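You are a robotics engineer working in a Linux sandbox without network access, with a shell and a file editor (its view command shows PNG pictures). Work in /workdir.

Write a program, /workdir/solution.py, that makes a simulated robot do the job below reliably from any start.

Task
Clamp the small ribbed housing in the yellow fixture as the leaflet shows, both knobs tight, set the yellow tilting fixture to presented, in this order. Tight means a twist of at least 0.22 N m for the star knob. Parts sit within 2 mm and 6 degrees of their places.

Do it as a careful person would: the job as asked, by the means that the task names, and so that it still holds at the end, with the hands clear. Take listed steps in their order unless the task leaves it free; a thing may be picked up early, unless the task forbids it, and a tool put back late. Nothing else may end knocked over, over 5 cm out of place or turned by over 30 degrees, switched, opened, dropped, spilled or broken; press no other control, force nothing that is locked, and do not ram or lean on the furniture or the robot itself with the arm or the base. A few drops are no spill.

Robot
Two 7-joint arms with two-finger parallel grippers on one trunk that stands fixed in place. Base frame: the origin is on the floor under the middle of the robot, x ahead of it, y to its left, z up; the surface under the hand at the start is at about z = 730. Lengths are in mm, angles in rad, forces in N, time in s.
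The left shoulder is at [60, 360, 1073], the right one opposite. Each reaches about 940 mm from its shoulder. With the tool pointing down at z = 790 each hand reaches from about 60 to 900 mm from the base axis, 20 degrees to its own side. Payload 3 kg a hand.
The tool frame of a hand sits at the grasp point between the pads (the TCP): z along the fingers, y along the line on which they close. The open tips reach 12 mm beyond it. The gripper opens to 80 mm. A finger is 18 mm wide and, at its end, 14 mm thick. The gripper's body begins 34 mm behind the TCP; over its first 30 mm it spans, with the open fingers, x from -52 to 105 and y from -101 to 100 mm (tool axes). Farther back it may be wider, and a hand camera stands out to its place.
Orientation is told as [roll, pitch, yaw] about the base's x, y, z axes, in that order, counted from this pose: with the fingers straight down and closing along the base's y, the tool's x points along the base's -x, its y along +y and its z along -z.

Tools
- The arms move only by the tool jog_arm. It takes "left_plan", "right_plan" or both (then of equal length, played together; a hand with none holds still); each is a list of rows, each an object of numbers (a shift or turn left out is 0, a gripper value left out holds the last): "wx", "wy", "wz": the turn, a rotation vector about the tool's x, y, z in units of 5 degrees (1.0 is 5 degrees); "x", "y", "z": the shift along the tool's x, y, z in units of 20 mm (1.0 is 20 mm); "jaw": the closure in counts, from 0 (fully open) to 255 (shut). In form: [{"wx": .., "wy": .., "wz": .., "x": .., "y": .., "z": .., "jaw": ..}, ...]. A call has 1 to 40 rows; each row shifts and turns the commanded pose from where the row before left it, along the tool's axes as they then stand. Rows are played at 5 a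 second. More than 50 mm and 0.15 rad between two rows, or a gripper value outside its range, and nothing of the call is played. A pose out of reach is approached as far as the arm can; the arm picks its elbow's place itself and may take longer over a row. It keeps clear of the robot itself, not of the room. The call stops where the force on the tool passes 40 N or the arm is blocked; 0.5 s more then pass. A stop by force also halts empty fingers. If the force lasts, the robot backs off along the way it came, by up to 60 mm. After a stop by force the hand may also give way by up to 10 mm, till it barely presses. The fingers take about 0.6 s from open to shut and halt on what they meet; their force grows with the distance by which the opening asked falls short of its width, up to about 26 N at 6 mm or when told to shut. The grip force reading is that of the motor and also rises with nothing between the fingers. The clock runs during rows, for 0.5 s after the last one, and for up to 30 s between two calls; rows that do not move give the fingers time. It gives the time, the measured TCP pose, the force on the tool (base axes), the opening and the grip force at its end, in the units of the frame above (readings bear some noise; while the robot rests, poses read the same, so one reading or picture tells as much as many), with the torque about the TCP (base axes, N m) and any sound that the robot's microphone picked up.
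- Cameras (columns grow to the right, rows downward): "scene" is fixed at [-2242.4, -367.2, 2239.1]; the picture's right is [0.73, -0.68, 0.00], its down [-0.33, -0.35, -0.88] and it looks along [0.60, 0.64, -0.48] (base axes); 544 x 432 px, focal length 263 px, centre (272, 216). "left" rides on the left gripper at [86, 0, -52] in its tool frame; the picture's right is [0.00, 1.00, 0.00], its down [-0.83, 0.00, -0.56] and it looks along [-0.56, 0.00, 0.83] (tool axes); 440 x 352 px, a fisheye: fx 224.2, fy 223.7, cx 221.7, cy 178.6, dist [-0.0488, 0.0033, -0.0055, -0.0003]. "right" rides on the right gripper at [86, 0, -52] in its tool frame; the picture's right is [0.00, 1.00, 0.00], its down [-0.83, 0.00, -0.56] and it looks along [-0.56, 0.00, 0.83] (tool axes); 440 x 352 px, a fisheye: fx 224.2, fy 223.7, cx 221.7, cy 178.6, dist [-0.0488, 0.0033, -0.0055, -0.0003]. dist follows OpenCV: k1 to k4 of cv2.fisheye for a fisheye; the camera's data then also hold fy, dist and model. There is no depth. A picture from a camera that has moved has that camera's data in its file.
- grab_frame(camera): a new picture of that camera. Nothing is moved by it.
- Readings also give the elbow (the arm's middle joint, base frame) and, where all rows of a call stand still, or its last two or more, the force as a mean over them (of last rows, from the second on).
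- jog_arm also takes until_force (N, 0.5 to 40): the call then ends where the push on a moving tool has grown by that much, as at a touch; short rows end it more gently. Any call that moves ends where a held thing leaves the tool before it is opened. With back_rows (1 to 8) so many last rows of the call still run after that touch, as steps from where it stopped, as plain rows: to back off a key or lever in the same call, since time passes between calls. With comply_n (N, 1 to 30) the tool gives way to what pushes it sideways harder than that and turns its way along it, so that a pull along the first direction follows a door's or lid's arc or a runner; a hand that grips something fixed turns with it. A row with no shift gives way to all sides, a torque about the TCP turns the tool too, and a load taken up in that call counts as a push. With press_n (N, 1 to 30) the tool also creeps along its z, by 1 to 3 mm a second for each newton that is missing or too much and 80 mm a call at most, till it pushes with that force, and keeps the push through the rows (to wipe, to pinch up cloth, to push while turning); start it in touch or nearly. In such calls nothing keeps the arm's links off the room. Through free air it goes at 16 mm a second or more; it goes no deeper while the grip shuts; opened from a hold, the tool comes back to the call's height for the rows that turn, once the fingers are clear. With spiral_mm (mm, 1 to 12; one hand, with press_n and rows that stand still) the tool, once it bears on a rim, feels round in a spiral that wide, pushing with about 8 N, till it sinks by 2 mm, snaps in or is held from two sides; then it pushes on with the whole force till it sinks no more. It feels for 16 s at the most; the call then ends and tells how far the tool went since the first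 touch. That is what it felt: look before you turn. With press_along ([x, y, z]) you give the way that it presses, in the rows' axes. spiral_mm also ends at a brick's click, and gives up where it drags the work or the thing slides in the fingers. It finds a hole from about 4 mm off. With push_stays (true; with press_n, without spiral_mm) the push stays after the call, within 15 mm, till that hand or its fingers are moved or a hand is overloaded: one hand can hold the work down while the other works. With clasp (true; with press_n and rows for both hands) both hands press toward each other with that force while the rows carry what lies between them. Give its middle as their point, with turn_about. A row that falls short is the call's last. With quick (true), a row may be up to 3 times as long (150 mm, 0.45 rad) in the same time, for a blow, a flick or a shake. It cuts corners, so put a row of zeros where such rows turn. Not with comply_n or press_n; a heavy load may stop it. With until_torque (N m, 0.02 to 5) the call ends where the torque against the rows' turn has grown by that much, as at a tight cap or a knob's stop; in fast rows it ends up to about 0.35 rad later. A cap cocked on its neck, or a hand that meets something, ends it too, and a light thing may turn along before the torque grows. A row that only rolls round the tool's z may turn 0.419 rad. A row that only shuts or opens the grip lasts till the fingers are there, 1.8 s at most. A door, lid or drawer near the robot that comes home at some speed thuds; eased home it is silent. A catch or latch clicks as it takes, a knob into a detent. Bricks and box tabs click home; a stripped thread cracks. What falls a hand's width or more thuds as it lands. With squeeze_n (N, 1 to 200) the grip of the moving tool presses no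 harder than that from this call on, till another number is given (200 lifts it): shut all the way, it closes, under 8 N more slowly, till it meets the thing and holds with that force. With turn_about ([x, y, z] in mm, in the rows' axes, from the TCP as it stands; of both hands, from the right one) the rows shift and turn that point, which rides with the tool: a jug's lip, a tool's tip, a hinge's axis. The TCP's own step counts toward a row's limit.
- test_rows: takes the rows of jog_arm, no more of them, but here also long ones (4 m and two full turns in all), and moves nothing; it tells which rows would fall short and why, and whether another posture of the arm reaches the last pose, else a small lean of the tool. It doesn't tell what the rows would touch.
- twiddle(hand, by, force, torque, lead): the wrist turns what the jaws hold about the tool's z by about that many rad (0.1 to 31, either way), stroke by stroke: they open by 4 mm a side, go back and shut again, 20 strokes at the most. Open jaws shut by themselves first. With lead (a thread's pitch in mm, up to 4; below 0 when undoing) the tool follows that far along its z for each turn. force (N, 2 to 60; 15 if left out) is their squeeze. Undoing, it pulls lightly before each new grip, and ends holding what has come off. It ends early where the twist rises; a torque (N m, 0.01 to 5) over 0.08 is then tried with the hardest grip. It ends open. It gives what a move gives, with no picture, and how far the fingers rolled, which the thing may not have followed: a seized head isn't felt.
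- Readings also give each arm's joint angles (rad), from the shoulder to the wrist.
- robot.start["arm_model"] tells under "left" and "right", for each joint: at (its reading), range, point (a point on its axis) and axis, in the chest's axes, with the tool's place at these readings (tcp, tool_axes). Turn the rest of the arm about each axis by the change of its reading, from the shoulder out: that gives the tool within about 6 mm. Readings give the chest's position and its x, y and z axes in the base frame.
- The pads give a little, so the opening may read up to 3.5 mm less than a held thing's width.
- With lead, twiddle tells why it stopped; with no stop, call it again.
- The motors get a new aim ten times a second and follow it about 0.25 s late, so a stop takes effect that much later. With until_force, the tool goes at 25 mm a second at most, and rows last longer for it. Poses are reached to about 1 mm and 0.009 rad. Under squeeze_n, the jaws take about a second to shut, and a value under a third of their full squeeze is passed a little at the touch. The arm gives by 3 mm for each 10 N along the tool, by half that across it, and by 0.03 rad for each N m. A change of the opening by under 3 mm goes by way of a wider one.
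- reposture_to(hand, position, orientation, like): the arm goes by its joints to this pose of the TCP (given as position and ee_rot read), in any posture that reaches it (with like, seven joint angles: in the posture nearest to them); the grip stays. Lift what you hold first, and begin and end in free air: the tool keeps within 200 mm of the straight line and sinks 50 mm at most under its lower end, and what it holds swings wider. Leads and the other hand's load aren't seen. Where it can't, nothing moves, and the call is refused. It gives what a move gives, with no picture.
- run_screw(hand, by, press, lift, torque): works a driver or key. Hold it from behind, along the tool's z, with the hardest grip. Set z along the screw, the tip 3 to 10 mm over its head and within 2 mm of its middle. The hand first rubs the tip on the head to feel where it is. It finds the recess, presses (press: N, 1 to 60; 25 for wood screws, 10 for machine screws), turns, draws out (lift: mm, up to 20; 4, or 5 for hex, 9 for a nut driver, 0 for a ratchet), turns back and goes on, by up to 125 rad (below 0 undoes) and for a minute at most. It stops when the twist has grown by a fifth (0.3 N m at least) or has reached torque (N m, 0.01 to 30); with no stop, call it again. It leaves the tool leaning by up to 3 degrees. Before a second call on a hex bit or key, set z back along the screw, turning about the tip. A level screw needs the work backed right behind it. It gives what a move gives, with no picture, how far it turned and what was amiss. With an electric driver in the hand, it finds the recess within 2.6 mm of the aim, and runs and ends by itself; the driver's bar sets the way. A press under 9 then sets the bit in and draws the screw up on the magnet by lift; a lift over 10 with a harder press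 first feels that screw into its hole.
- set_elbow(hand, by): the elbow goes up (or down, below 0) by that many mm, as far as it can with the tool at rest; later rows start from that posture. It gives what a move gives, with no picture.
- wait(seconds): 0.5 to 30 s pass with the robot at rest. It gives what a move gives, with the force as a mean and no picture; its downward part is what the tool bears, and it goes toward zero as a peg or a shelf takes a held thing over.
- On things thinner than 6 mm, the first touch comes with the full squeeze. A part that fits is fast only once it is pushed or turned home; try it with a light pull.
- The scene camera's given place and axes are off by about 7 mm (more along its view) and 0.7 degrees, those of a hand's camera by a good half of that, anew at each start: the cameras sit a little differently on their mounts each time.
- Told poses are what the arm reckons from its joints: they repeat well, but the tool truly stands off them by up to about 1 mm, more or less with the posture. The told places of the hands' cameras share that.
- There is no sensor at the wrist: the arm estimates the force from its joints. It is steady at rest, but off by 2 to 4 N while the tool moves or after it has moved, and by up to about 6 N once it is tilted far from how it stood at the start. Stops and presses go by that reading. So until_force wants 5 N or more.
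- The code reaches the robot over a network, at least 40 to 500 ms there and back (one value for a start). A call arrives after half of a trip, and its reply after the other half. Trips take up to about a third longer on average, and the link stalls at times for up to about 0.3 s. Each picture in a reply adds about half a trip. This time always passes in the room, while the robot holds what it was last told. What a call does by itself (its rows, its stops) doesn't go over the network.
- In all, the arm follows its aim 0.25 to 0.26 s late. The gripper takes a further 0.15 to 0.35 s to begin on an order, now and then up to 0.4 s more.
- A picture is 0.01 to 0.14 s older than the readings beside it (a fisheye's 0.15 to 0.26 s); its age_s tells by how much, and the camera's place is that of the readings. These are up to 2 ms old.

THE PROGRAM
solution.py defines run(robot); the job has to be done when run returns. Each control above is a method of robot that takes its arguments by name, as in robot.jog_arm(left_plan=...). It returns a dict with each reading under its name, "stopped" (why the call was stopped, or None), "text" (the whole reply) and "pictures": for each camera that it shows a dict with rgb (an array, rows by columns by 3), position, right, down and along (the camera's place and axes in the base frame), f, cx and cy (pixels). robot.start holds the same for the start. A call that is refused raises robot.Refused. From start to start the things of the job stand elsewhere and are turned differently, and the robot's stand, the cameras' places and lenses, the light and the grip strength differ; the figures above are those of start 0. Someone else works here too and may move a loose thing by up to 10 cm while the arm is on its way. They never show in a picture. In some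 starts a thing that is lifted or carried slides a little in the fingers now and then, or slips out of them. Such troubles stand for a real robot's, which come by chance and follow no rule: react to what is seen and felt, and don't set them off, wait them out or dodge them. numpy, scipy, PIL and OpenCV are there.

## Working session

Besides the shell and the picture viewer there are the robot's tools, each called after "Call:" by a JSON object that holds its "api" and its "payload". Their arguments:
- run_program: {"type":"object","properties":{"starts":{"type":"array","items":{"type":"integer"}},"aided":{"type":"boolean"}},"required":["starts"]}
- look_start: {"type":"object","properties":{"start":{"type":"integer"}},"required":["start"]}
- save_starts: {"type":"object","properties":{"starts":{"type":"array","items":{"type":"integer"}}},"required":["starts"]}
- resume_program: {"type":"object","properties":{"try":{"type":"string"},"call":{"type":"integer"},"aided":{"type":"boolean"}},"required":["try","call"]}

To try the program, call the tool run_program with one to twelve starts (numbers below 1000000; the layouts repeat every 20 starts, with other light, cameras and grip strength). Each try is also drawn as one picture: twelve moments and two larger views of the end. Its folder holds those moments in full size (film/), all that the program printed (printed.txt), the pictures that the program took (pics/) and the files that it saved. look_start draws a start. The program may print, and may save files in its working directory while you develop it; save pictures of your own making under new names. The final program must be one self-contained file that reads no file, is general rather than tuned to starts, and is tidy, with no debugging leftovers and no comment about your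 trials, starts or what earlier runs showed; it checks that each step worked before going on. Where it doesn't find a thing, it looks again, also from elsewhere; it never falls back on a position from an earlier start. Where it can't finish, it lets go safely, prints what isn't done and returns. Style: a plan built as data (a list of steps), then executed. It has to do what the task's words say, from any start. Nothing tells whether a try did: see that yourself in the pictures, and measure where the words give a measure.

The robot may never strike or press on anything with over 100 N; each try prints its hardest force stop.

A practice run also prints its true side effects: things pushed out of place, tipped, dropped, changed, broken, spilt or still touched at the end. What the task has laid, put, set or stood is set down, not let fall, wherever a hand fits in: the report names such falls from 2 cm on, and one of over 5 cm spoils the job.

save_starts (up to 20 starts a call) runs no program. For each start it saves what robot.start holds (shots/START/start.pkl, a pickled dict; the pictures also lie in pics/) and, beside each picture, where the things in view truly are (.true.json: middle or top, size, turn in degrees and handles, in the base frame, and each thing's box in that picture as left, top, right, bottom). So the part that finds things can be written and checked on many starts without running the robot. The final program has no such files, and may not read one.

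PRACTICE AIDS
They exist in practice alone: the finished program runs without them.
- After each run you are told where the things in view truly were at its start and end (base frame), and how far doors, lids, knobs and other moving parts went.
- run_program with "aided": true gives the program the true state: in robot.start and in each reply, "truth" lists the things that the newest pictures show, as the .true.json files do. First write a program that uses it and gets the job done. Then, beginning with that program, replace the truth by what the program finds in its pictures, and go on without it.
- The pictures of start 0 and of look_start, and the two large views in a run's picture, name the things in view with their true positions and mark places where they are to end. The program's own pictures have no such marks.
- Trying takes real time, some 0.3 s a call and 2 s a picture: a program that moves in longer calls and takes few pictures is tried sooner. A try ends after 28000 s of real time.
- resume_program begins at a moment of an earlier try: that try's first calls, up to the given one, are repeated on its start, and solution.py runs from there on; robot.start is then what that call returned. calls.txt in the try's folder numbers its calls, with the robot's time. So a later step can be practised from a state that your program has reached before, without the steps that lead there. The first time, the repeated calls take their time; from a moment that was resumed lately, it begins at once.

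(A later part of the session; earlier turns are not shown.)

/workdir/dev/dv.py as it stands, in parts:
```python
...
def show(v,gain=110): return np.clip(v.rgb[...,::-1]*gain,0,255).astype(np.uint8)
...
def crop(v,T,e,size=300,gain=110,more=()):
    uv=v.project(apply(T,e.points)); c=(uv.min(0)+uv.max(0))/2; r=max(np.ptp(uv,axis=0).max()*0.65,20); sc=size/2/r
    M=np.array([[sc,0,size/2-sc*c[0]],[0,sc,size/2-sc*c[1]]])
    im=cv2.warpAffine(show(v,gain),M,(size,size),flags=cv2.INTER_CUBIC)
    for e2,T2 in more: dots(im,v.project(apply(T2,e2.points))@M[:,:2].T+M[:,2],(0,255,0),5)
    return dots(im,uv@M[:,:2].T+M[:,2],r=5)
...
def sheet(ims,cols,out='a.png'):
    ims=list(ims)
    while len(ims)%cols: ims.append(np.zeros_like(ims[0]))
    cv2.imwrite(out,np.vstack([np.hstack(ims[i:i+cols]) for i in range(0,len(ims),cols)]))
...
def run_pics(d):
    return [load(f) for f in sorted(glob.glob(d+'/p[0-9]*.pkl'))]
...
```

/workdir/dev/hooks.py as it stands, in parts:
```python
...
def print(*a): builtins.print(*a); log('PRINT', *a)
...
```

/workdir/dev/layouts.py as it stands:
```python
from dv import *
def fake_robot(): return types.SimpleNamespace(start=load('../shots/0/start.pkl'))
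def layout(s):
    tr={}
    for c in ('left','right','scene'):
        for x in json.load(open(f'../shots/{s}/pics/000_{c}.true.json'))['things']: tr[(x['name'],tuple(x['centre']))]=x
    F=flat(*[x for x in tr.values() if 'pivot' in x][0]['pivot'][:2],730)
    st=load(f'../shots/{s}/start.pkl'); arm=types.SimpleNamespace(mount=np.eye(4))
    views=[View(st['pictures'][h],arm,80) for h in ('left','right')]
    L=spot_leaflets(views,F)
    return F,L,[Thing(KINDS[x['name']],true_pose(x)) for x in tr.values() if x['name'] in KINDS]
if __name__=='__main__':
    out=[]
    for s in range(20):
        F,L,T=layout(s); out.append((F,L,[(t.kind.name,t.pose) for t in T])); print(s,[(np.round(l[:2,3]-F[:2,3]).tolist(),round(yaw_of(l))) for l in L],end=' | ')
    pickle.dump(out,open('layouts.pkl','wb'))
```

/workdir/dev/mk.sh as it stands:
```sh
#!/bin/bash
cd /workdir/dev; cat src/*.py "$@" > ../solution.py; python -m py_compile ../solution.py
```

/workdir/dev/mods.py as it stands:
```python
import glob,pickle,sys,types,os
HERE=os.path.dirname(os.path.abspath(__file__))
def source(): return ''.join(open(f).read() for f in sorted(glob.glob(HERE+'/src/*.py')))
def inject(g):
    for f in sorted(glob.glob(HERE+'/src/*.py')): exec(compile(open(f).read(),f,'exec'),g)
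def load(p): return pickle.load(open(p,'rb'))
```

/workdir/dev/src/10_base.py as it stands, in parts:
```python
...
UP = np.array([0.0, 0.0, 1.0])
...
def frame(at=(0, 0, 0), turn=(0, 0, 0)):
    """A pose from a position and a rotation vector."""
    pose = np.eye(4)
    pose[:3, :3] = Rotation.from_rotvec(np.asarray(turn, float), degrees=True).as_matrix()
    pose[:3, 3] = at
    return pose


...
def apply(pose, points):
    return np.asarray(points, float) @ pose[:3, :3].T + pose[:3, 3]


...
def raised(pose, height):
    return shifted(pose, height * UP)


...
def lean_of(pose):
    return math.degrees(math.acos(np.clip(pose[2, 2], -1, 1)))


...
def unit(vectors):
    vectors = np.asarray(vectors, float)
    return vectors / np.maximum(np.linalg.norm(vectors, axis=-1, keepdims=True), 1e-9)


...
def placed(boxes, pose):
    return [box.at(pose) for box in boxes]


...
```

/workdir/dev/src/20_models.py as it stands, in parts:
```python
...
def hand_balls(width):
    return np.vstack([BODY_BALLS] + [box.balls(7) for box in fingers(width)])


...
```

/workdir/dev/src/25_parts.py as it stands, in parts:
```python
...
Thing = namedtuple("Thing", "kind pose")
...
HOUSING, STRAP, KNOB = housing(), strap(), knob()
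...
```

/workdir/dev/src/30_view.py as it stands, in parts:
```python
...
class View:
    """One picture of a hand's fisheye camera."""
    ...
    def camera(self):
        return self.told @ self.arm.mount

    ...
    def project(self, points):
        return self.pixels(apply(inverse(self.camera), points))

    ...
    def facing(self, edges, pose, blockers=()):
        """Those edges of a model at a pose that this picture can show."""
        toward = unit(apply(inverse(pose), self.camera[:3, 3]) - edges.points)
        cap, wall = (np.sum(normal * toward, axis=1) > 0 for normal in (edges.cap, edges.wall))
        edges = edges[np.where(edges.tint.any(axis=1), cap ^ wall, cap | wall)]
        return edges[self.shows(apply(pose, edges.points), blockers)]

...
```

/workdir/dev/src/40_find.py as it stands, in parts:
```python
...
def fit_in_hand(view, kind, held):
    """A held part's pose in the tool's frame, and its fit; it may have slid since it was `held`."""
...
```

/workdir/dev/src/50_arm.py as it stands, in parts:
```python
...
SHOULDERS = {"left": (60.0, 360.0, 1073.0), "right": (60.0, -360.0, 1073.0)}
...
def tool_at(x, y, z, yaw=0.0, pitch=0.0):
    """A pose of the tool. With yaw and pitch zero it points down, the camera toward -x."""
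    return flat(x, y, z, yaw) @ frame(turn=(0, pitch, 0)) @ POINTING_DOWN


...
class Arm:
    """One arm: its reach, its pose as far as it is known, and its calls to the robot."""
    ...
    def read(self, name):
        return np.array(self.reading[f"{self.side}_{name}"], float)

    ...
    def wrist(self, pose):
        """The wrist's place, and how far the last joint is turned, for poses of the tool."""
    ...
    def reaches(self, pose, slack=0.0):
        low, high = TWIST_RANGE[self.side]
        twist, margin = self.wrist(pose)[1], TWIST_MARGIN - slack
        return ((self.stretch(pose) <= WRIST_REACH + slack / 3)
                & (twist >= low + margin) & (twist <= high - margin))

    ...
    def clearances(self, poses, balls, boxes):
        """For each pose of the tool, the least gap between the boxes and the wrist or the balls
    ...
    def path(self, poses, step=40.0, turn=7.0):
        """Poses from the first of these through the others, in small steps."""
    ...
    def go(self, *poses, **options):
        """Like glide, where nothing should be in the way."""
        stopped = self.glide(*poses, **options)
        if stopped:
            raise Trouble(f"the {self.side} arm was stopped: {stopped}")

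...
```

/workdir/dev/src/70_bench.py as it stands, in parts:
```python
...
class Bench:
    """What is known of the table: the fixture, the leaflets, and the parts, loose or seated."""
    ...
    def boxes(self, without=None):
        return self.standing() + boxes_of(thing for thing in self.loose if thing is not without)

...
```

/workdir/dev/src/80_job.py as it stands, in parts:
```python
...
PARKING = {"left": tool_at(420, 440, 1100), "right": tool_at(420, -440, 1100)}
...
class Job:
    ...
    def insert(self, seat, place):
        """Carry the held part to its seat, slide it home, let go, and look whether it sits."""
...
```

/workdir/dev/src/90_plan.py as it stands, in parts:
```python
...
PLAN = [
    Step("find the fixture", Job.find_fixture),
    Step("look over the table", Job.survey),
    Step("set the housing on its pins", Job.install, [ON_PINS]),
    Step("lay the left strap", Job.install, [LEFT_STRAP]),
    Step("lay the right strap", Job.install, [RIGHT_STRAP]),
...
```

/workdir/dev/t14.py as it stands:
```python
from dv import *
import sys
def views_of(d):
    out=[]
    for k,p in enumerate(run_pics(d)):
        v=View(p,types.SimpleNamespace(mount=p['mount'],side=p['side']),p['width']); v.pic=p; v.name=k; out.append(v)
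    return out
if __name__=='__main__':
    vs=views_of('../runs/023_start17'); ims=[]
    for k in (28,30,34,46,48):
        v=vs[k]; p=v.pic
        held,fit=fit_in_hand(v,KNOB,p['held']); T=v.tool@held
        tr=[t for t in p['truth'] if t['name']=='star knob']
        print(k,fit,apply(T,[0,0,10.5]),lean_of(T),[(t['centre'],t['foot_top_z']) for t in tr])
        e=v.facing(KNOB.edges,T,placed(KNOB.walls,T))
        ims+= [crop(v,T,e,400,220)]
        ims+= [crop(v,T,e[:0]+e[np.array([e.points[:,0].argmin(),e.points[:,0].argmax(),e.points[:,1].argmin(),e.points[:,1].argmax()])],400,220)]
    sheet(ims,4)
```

```bash
cd /workdir; ls runs/029_start56/film; python - <<'EOF'
import cv2,glob,numpy as np
ims=[]
for s in (56,40):
    f=sorted(glob.glob(f'runs/029_start{s}/film/*'))
    print([x.split('/')[-1] for x in f], cv2.imread(f[-1]).shape)
EOF
grep -A3 "pic 2[3] " runs/029_start56/log.txt | head -3; python - <<'EOF'
import pickle
p=pickle.load(open('/workdir/shots/0/start.pkl','rb'))
print(p['arm_model']['left'])
EOF
```

```text
00_0s.png
01_12s.png
02_33s.png
03_46s.png
04_70s.png
05_84s.png
06_113s.png
07_130s.png
08_146s.png
09_168s.png
10_201s.png
11_220s.png
['00_0s.png', '01_12s.png', '02_33s.png', '03_46s.png', '04_70s.png', '05_84s.png', '06_113s.png', '07_130s.png', '08_146s.png', '09_168s.png', '10_201s.png', '11_220s.png'] (400, 640, 3)
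['00_0s.png', '01_11s.png', '02_32s.png', '03_59s.png', '04_77s.png', '05_90s.png', '06_107s.png', '07_120s.png', '08_143s.png', '09_160s.png', '10_193s.png', '11_203s.png'] (400, 640, 3)
[95 201s]   pic 23 recover left [881, 91, 819]y167t34
[96 201s]   pic 24 recover right [418, -440, 1097]y-0t0
[96 201s] install the right strap
{'at': [0.0267, -0.20141, -0.02374, 2.10504, -0.00489, 1.23761, 0.00541], 'range': [[-2.86234, 2.86234], [-1.72788, 1.72788], [-2.86234, 2.86234], [0.10472, 3.03687], [-2.86234, 2.86234], [-0.57596, 3.12414], [-3.64774, 2.07694]], 'point': [[60.0, 360.0, 0.0], [60.0, 360.0, 0.0], [-3.2, 361.7, 309.6], [77.7, 361.5, 326.1], [467.5, 359.9, 278.6], [467.5, 359.9, 278.6], [555.6, 359.4, 171.6]], 'axis': [[0.0, 0.0, -1.0], [0.0267, 0.9996, 0.0], [0.1999, -0.0053, -0.9798], [0.0035, 1.0, -0.0047], [-0.9451, 0.0049, 0.3268], [0.0051, 1.0, -0.0001], [-0.0003, 0.0001, 1.0]], 'slides': [False, False, False, False, False, False, False], 'tcp': [555.6, 359.4, 71.6], 'tool_axes': [[-1.0, -0.0004, -0.0003], [-0.0004, 1.0, -0.0001], [0.0003, -0.0001, -1.0]]}
```

View /workdir/runs/029_start56/film.png

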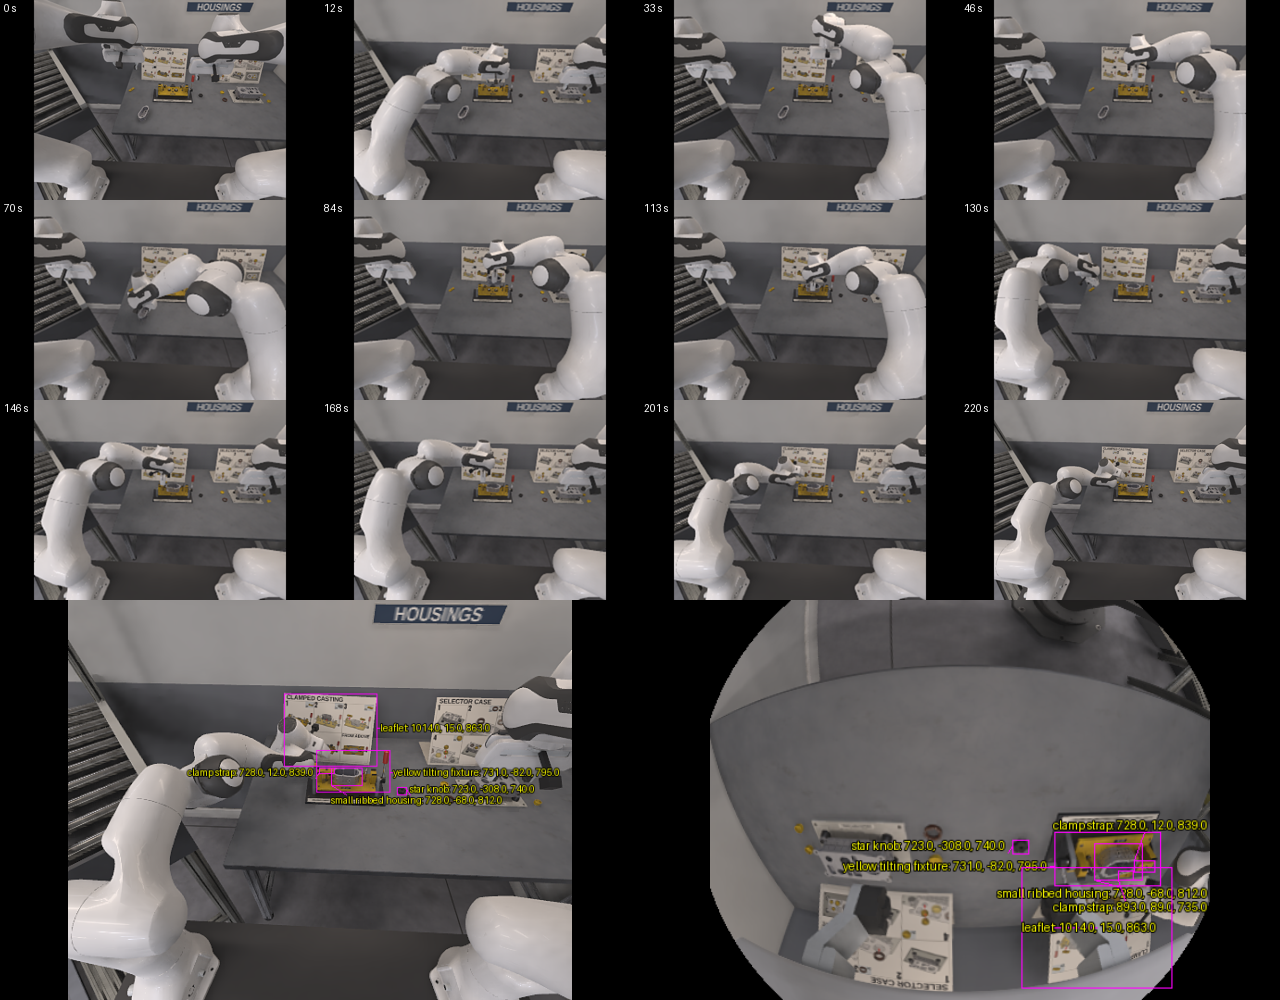

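```bash
cd /workdir; python - <<'EOF'
import cv2,glob,numpy as np
a=cv2.imread('runs/029_start56/film/00_0s.png'); b=cv2.imread('runs/029_start56/film/11_220s.png'); c=cv2.imread('runs/029_start56/film/03_46s.png'); d=cv2.imread('runs/029_start40/film/11_203s.png')
z=lambda im,y,x,s: cv2.resize(im[y:y+int(400/s),x:x+int(640/s)],(640,400),interpolation=cv2.INTER_CUBIC)
cv2.imwrite('dev/a.png',np.vstack([np.hstack([a,z(b,80,150,2.5)]),np.hstack([z(c,30,230,2.2),d])]))
EOF
```

```text
(no output)
```

View /workdir/dev/a.png

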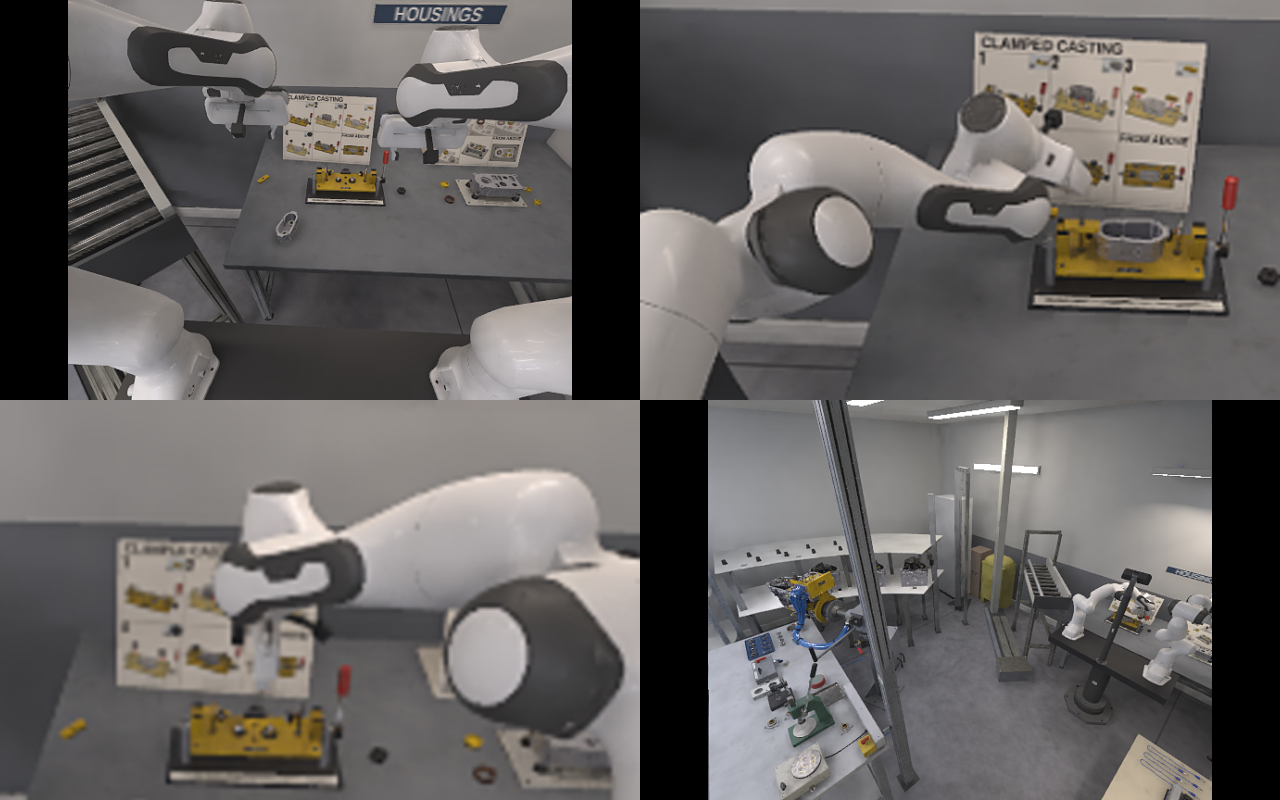

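```bash
cd /workdir/dev; cat > x2.py <<'EOF'
import pickle
def run(robot):
    rng=np.random.default_rng(1); out=[]
    for side,sg in (("left",1),("right",-1)):
        arm=Arm(robot,side); n=0
        while n<32:
            x,y=rng.uniform(400,860),sg*rng.uniform(-120,450)
            z=rng.uniform(840,900) if x<500 and y*sg>-50 else rng.uniform(1000,1040)
            pose=tool_at(x,y,z,rng.uniform(-180,180),rng.choice([0,15,30,40]))
            via=[raised(arm.pose,max(0,1020-arm.pose[2,3])),raised(pose,max(0,1020-z)),pose]
            if not arm.reaches(arm.path([arm.pose,*via],20,6)).all(): continue
            n+=1
            try: arm.go(*via)
            except Trouble as t: print(t); continue
            out.append((side,arm.pose,arm.read("joint angles"),arm.read("elbow")))
        arm.go(raised(arm.pose,max(0,1020-arm.pose[2,3])),PARKING[side])
    pickle.dump((out,robot.start["arm_model"]),open("elbows.pkl","wb"))
EOF
./mk.sh x2.py
```

```text
(no output)
```

Call:
{"api": "run_program", "payload": {"starts": [56]}}

```text
start 56: the program ran to its end; ended at 378 s after 75 calls; force stops 0; side effects: none; picture: runs/030_start56/film.png
truly, at the start (base frame, mm): small ribbed housing middle [502.0, 148.0, 752.0], turned 162.0 degrees; clamp strap middle [779.0, 298.0, 735.0], turned 142.0 degrees; clamp strap middle [845.0, 10.0, 735.0], turned -105.0 degrees; star knob middle [837.0, -74.0, 740.0], turned -80.0 degrees; star knob middle [723.0, -308.0, 740.0], turned 169.0 degrees; yellow tilting fixture middle [731.0, -82.0, 795.0], turned to -0.0 degrees (shut 0.0, open 40.0)
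truly, at the end (base frame, mm): small ribbed housing middle [502.0, 148.0, 752.0], turned 162.0 degrees; clamp strap middle [779.0, 298.0, 735.0], turned 142.0 degrees; clamp strap middle [845.0, 10.0, 735.0], turned -105.0 degrees; star knob middle [837.0, -74.0, 740.0], turned -80.0 degrees; star knob middle [723.0, -308.0, 740.0], turned 169.0 degrees; yellow tilting fixture middle [731.0, -82.0, 795.0], turned to -0.0 degrees (shut 0.0, open 40.0)
truly, parts that move: yellow tilting fixture turns from 0 (shut) to 40 (open) degrees: -0 at the start, -0 to -0 on the way, -0 at the end
the left arm fell 165 mm short of its pose
```

```bash
cd /workdir/dev; cat > t15.py <<'EOF'
from dv import *
out,model=load('../runs/030_start56/elbows.pkl')
def fk(side,q):
    m=model[side]; T=np.eye(4); pts=[];ax=[]
    for i in range(7):
        p=np.array(m['point'][i])+[0,0,1073]; a=np.array(m['axis'][i])
        pts.append(apply(T,p)); ax.append(T[:3,:3]@a)
        T=T@frame(p)@frame(turn=a*np.degrees(q[i]-m['at'][i]))@frame(-p)
    return pts,ax,apply(T,np.array(m['tcp'])+[0,0,1073])
rows=[]
for side,pose,q,el in out:
    pts,ax,tcp=fk(side,q); S=np.array(SHOULDERS[side]); sg=np.sign(S[1])
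    W=pts[5]; d=unit(W-S); lat=unit(np.cross(UP,d)); up=np.cross(d,lat)
    sw=np.degrees(np.arctan2((el-S)@lat,(el-S)@up))*sg
    a=types.SimpleNamespace(shoulder=S,side=side); W0=Arm.wrist(a,pose)[0]
    z=pose[:3,2]
    rows.append((sg,*(W*[1,sg,1]),np.linalg.norm(W-S),z@lat*sg,z@unit(d*[1,1,0]),sw,np.linalg.norm(W-W0),np.degrees(q[4]),np.degrees(np.arcsin(ax[5][2])),np.linalg.norm(tcp-pose[:3,3]),ax[5]@lat))
R=np.array(rows); print(R[np.argsort(R[:,5])][::2].round(2))
A=np.c_[np.ones(len(R)),np.degrees(np.arctan2(R[:,2]-360,R[:,1]-60)),R[:,5],R[:,6],R[:,4]-600]
c=np.linalg.lstsq(A,R[:,7],rcond=None)[0]; print(c,np.std(A@c-R[:,7]),np.std(R[:,7]))
EOF
python t15.py
```

```text
[[   1.    542.02  422.43 1194.01  500.88   -0.64   -0.01    2.84   43.39   44.12  -35.32    1.59    0.7 ]
 [   1.    615.62  158.   1189.69  602.6    -0.61   -0.19    0.61   35.38   38.39  -32.89    0.72    0.78]
 [  -1.    537.59  497.03 1232.52  521.84   -0.41   -0.28  -16.41   42.37   37.7    16.63    2.6     0.87]
 [   1.    569.22  460.79 1231.69  542.81   -0.26    0.02    2.74   13.23   14.78  -15.06    2.04    0.96]
 [   1.    481.76  143.93 1076.73  473.9    -0.21   -0.61    1.06   14.52   11.57   -7.77    1.05    0.98]
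 [   1.    511.14   28.23 1255.5   588.99   -0.17   -0.19    5.      7.16    5.61   -9.76    0.92    0.99]
 [  -1.    453.97   -1.9  1100.62  535.68   -0.15   -0.48    7.74    3.59    2.01    8.98    2.19    0.99]
 [   1.    560.84  365.54 1238.66  527.56   -0.08   -0.25   -0.37    5.11    4.98   -3.82    1.05    1.  ]
 [  -1.    673.04  194.44 1169.67  642.32   -0.04    0.5     1.5     1.      2.01    3.1     2.14    1.  ]
 [   1.    483.48   -5.6  1097.46  560.     -0.     -0.5     4.27    4.98   -3.38   -1.85    1.16    1.  ]
 [  -1.    439.19  272.65 1198.23  408.77   -0.      0.26    2.43    5.2    -4.41   -1.01    1.43    1.  ]
 [  -1.    368.6    88.94 1081.55  410.83   -0.      0.     -1.81    3.79    3.21   -0.15    0.61    1.  ]
 [  -1.    432.3    16.74 1105.42  507.43   -0.     -0.     -1.11    1.47    1.72    0.03    1.33    1.  ]
 [  -1.    597.65   45.44 1211.2   638.05    0.      0.    -25.14   20.5    26.13   -0.22    1.67    0.96]
 [  -1.    510.11  287.9  1213.65  477.06    0.      0.      1.82    2.98   -2.01    0.14    0.92    1.  ]
 [  -1.    413.97   82.11 1079.21  450.06    0.      0.    -18.98   33.22   31.68    0.01    0.92    0.9 ]
 [  -1.    685.56  146.3  1218.02  676.77    0.     -0.    -37.7    25.37   37.59   -0.28    0.63    0.95]
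 [  -1.    613.44  108.64 1184.96  618.08    0.04    0.26   16.44   20.96  -25.21   -6.07    0.7     0.96]
 [   1.    588.47   94.41 1220.35  609.53    0.09   -0.64    4.87   10.08   -8.42    2.8     1.38    1.  ]
 [   1.    682.16  155.46 1204.85  668.06    0.12    0.23   11.04   14.52  -21.6     9.43    1.04    0.97]
 [  -1.    466.46  121.2  1069.16  471.43    0.15   -0.48    7.23   19.66  -16.1    -1.88    0.83    0.97]
 [  -1.    521.16  154.   1187.59  517.92    0.15    0.21   -5.43    6.14   -5.61   -9.57    0.94    0.99]
 [  -1.    288.59   96.87 1130.68  353.3     0.17    0.62  -12.53   27.65  -22.92  -24.93    0.61    0.86]
 [   1.    329.53  241.29 1065.72  294.6     0.19    0.18   -0.43   45.85  -42.51   14.86    1.98    0.74]
 [   1.    568.02  199.97 1235.46  556.85    0.21   -0.45   -0.51   15.95  -11.92   10.81    1.26    0.98]
 [  -1.    320.55  371.72 1089.91  261.36    0.23    0.44   -4.96  101.27  -94.42  -25.37    0.88   -0.11]
 [   1.    571.27   51.2  1172.48  605.51    0.27    0.42    6.98   31.9   -38.5    25.62    2.05    0.83]
 [   1.    378.73  119.62 1118.84  401.83    0.32   -0.38    0.68   27.1   -22.12   12.09    1.43    0.93]
 [  -1.    468.48  -42.22 1234.64  595.62    0.45   -0.46   -3.65   27.72  -24.12  -24.74    0.9     0.89]
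 [   1.    511.3   152.84 1217.8   517.26    0.49    0.1     2.05   39.    -39.08   29.33    0.74    0.79]
 [   1.    358.89  164.91 1064.22  357.03    0.49    0.08    6.35   66.54  -65.49   19.74    2.01    0.46]
 [   1.    684.03   27.62 1154.52  711.71    0.52    0.37   21.79   23.24  -61.31   38.54    1.9     0.75]]
[ 1.93 -0.    5.58  2.67  0.02] 10.96743861755942 11.228119350429427
```

```bash
cd /workdir
ls runs; grep -il -E "thud|left the tool|slip" runs/0[01]*/printed.txt runs/02[0-2]*/printed.txt; python - <<'EOF'
import sys; sys.path.insert(0,'dev')
from dv import *
ims=[]
for d,name in (('runs/029_start50','housing'),('runs/029_start47','strap')):
    ps=run_pics(d)
    best=[]
    for k,p in enumerate(ps):
        v=View(p,types.SimpleNamespace(mount=p['mount'],side=p['side']),p['width'])
        for t in p['truth'] or []:
            if name in t['name'] and t['foot_top_z'][0]<735 and t['foot_top_z'][1]>(776 if name=='housing' else 745):
                best.append((np.linalg.norm(v.camera[:3,3]-t['centre']),k,v,t))
    best.sort(key=lambda b:b[:2]); print(best[0][3])
    for _,k,v,t in (best[0],best[len(best)//4],best[len(best)//2]):
        c=v.project(np.array([t['centre']]))[0]; s=4
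        M=np.array([[s,0,200-s*c[0]],[0,s,200-s*c[1]]]); ims.append(cv2.warpAffine(show(v),M,(400,400),flags=cv2.INTER_CUBIC))
sheet(ims,3,'dev/a.png')
EOF
```

```text
002_start1
003_start0
004_start6
005_start6
006_start6
007_start6
008_start6
008_start8
009_start17
009_start6
009_start8
010_start17
011_start17
012_start17
013_start17
014_start0
014_start16
015_start0
015_start16
016_start21
016_start22
016_start23
016_start24
016_start25
016_start26
016_start27
016_start28
016_start29
017_start8
018_start8
019_start8
020_start8
021_start8
022_start8
023_start17
024_start17
025_start17
026_start17
027_start17
028_start17
028_start6
028_start8
029_start40
029_start41
029_start42
029_start43
029_start44
029_start45
029_start47
029_start49
029_start50
029_start52
029_start54
029_start56
030_start56
runs/007_start6/printed.txt
runs/008_start6/printed.txt
runs/008_start8/printed.txt
runs/009_start6/printed.txt
runs/009_start8/printed.txt
{'name': 'small ribbed housing', 'centre': [816.0, 499.0, 757.0], 'size': [122.0, 57.0, 44.0], 'yaw': 39.0, 'tilt': 90, 'foot_top_z': [724.0, 789.0]}
{'name': 'clamp strap', 'centre': [395.0, -88.0, 741.0], 'size': [58.0, 22.0, 10.0], 'yaw': 49.0, 'tilt': 90, 'foot_top_z': [730.0, 752.0]}
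```

View /workdir/dev/a.png

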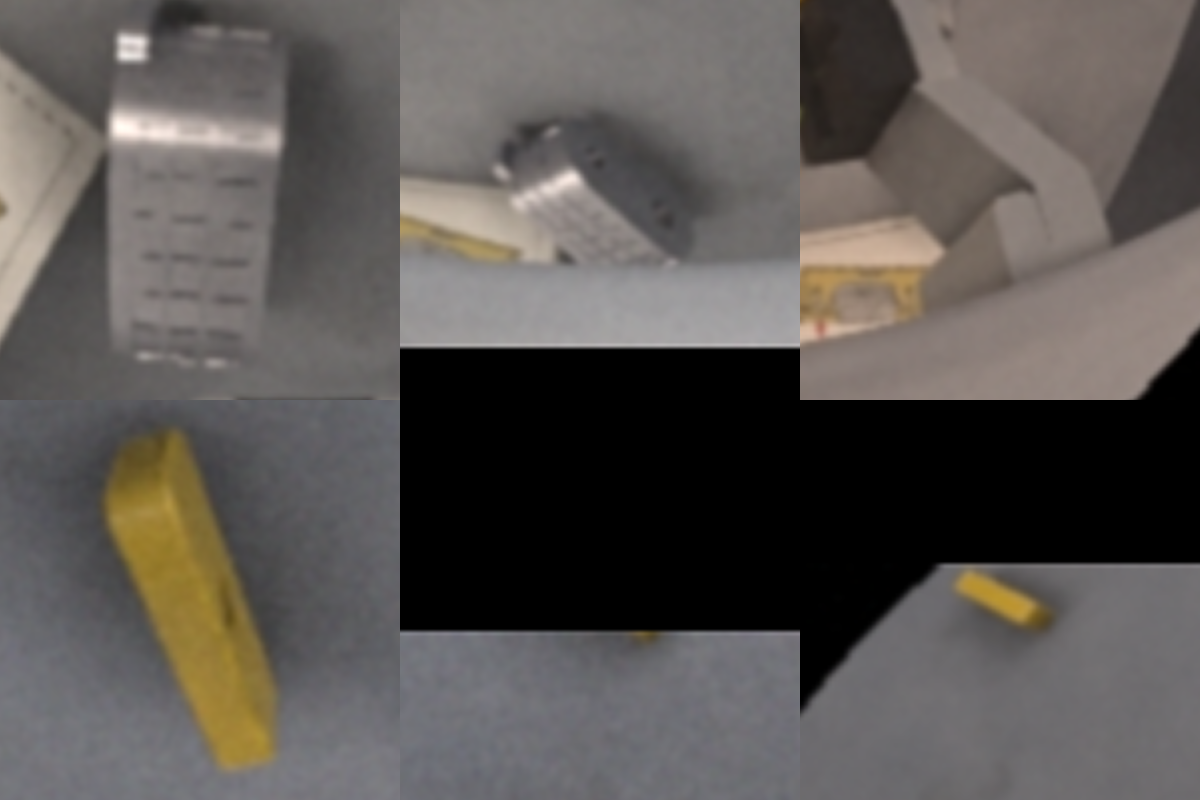

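```bash
cd /workdir; for d in 007_start6 008_start6 008_start8 009_start6 009_start8; do echo == $d; grep -n -i -A1 -E "thud|left the tool|slip" runs/$d/printed.txt | cut -c1-230 | head -14; wc -l < runs/$d/printed.txt; done
```

```text
== 007_start6
7:STOPPED stopped in row 5 (left hand): the held thing left the tool; the commanded pose is now the 
8-left move [476. 304. 900.] err [0.  0.3 0. ] 0.0055 F [-1.3, 1.0, 1.0] w 0.0 t 12.1
63
== 008_start6
6:STOPPED stopped in row 5 (left hand): the held thing left the tool; the commanded pose is now the measured one
7-left move [476. 304. 900.] err [-0.4  0.6  0.9] 0.0053 F [0.4, 0.4, 0.3] w 0.0 t 8.9
87
== 008_start8
6:STOPPED stopped in row 5 (left hand): the held thing left the tool; the commanded pose is now the measured one
7-left move [425. 142. 900.] err [-0.1  0.3 -0.3] 0.0095 F [-0.6, 1.0, -1.2] w 0.0 t 9.0
90
== 009_start6
51:STOPPED stopped in row 5 (left hand): the held thing left the tool; the commanded pose is now the measured one
52-left move [476. 304. 900.] err [-0.2 -0.1 -0.4] 0.0045 F [-0.9, 0.4, 1.8] w 0.0 t 66.9
56
== 009_start8
21:STOPPED stopped in row 5 (left hand): the held thing left the tool; the commanded pose is now the measured one
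22-left move [426. 142. 900.] err [-0.4 -0.8  0. ] 0.0022 F [-1.6, -0.4, -0.8] w 0.0 t 26.3
56
```

```bash
cd /workdir/dev
grep -E "pic 4[4-9]|easiest_carry knob|fit_in_hand" ../runs/029_start52/log.txt | tail -12 | cut -c1-170; cat > t16.py <<'EOF'
from t14 import *
vs=views_of('../runs/029_start52'); ims=[]
for k in (47,48,49,50):
    v=vs[k]; p=v.pic
    held,fit=fit_in_hand(v,KNOB,p['held']); T=v.tool@held
    tr=[t for t in p['truth'] if t['name']=='star knob']
    print(k,fit,apply(T,[0,0,10.5]),lean_of(T),[(t['centre'],t.get('tilt')) for t in tr])
    e=v.facing(KNOB.edges,T,placed(KNOB.walls,T))
    ims+= [crop(v,T,e,400,200)]
for k in (51,52): ims.append(cv2.resize(show(vs[k])[:,44:396],(400,400)))
sheet(ims,3)
EOF
python t16.py
```

```text
[166 270s]   fit_in_hand [-0.25  0.    0.27  0.08 -0.07  0.06] sup 0.61 n 112 
[185 295s]   pic 44 survey right [739, -207, 979]y0t10
[188 298s]   pic 45 survey right [710, 18, 980]y-0t10
[188 298s]   easiest_carry knob [792, -156, 730]y11 right [791, -157, 752]y51t20 (0, 40, 34, True) open 58 -> seat [729, 163, 851]y0 cost 2.8 (2.2)
[193 309s]   pic 46 approach right [793, -157, 812]y51t20
[198 317s]   pic 47 insert right [792, -157, 812]y50t20
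[198 317s]   fit_in_hand [ 0.77 -0.12  0.27 -0.34  1.67  0.96] sup 0.55 n 154 
[203 323s]   pic 48 aim right [726, 162, 897]y41t22
[203 323s]   fit_in_hand [ 5.26 -0.02  0.05  0.2  12.4  -5.14] sup 0.43 n 160 
[205 324s]   pic 49 aim right [730, 164, 889]y40t34
[205 324s]   fit_in_hand [-1.69  0.29  1.72 -0.05  0.51 -5.28] sup 0.54 n 162 
[207 326s]   fit_in_hand [ 0.23 -0.24 -0.2  -0.06  0.11  0.22] sup 0.57 n 157 
47 Fit(values=array([ 0.77, -0.12,  0.27, -0.34,  1.67,  0.96]), support=np.float64(0.5543558306059747), count=154) [ 792.71 -156.94  800.51] 2.0086985205625796 [([657.0, -275.0, 740.0], 0), ([795.0, -155.0, 800.0], 0)]
48 Fit(values=array([ 5.26, -0.02,  0.05,  0.2 , 12.4 , -5.14]), support=np.float64(0.4293260264854843), count=160) [721.53 157.32 882.82] 12.42297937269669 [([657.0, -275.0, 740.0], 0), ([730.0, 165.0, 885.0], 2)]
49 Fit(values=array([-1.69,  0.29,  1.72, -0.05,  0.51, -5.28]), support=np.float64(0.542115057333934), count=162) [730.03 163.04 873.44] 2.7300834257835698 [([657.0, -275.0, 740.0], 0), ([736.0, 168.0, 878.0], 14)]
50 Fit(values=array([ 0.23, -0.24, -0.2 , -0.06,  0.11,  0.22]), support=np.float64(0.5688195021008812), count=157) [728.11 162.65 874.05] 0.18321375994111236 [([657.0, -275.0, 740.0], 0), ([734.0, 168.0, 879.0], 15)]
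```

View /workdir/dev/a.png

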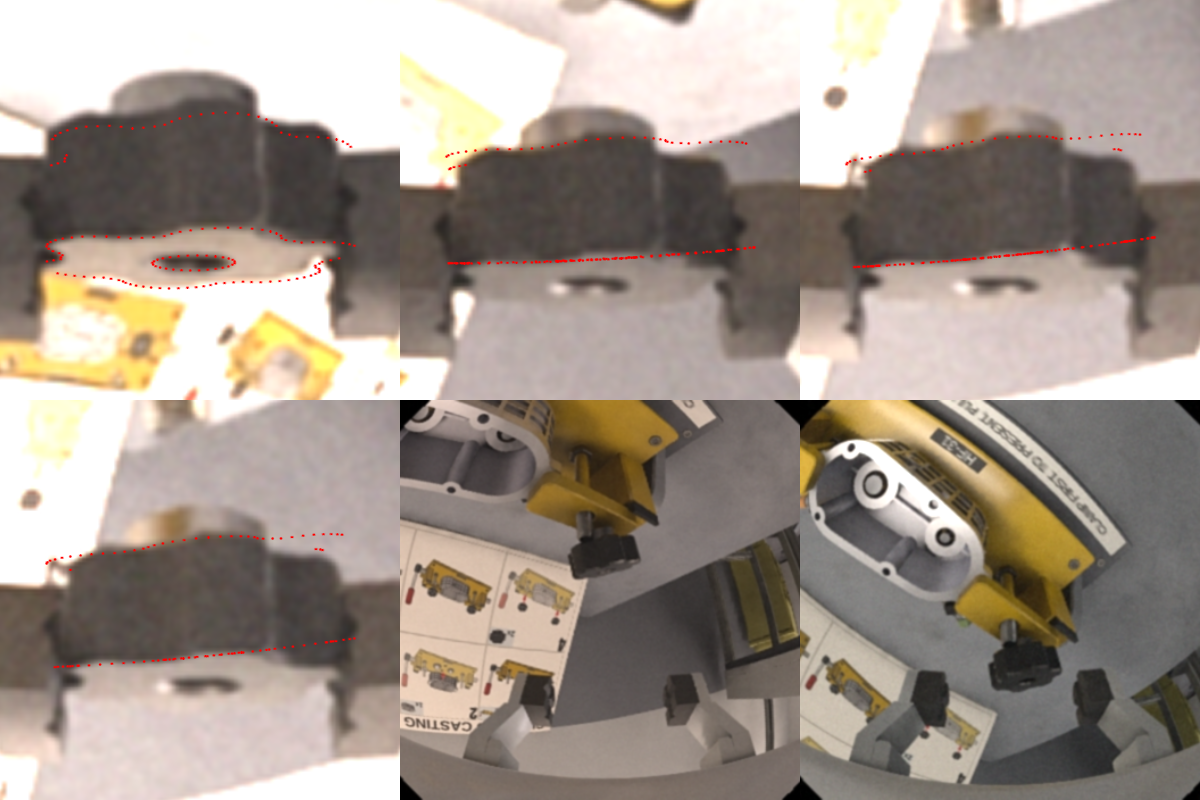

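```bash
cd /workdir/dev; cat > t17.py <<'EOF'
from t14 import *
class Fake:
    Refused=RuntimeError
    def __init__(s):
        s.start={}
        for side in SHOULDERS:
            s.start.update({side+'_position':PARKING[side][:3,3],side+'_ee_rot':[0,0,0],side+'_gripper_width':80})
def bench_of(p):
    b=Bench(); b.fixture=p['fixture']; b.leaflets=p['leaflets']
    b.seated={k:Thing(HOUSING if 'hous' in k else STRAP if 'strap' in k else KNOB,T) for k,T in p['seated'].items()}
    return b
if __name__=='__main__':
  for d,k in (('40',29),('49',35)):
    v=views_of('../runs/029_start'+d)[k]; p=v.pic; b=bench_of(p); arm=Arm(Fake(),p['side'])
    balls=np.vstack([hand_balls(33)]+[x.balls(11) for x in placed(KNOB.boxes,p['held'])])
    ps=np.array([raised(v.tool,h) for h in range(0,200,20)])
    print(arm.clearances(ps,balls,b.boxes()), arm.reaches(ps,10), arm.wrist(v.tool)[1])
    for i,box in enumerate(b.boxes()):
        c=arm.clearances(ps,balls,[box])
        if c.min()<8: print(i,box.extents,c)
EOF
python t17.py; cat t8.py
```

```text
[10.64  4.95  3.04  8.29 23.91 40.   40.   40.   40.   40.  ] [ True  True  True  True  True  True  True  True  True  True] 59.12617613617931
17 ((-11, 11), (-11, 11), (71, 122)) [10.64  4.95  3.04  8.29 23.91 40.   40.   40.   40.   40.  ]
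[ 6.3   2.69 10.23 14.64 18.39 21.6  25.26 36.66 40.   40.  ] [ True  True  True  True  True  True  True  True  True  True] 122.12714046254268
17 ((-11, 11), (-11, 11), (71, 122)) [ 6.3   2.69 10.23 14.64 18.39 21.6  25.26 36.66 40.   40.  ]
from layouts import *
import sys
arms=[Arm(fake_robot(),s) for s in ('left','right')]
K={k.name:k for k,n in STOCK}
def desc(c):
    g=c.grasp; T=g.thing.pose@inverse(g.held)
    return f"{g.arm.side[0]}{180-lean_of(T):.0f}{'' if c.seated else 'S'}{'D'+str(np.round(c.destination[:2,3]-g.thing.pose[:2,3]).astype(int).tolist()) if g.grip is FINGERTIP else '' if g.grip.square else 'x'}:{c.cost:.1f}"
def simulate(F,L,loose):
    fitted=[]; out=[]
    for seat in (ON_PINS,strap_seat(1),strap_seat(-1),knob_seat(1),knob_seat(-1)):
      for hop in range(4):
        ways=[]
        for t in loose:
            if t.kind is seat.kind:
                B=fixture_boxes(F)+[b for l in L for b in placed(LEAFLET,l)]+boxes_of(fitted+[u for u in loose if u is not t])
                ways+=ways_to_seat(arms,t,seat,F,B)[:1]
        if not ways: out.append('NONE'); break
        w=min(ways,key=lambda c:c.cost); out.append(desc(w)); loose=[u for u in loose if u is not w.grasp.thing]
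        if w.seated: break
        loose.append(Thing(seat.kind,w.destination))
      fitted.append(Thing(seat.kind,F@flat(*seat.place,-90)))
    return out
if __name__=='__main__':
  for s,(F,L,T) in enumerate(load('layouts.pkl')):
    if len(sys.argv)>1 and str(s) not in sys.argv[1:]: continue
    t0=time.time(); print(s,*simulate(F,L,[Thing(K[n],p) for n,p in T]),round(time.time()-t0,1),flush=True)
```

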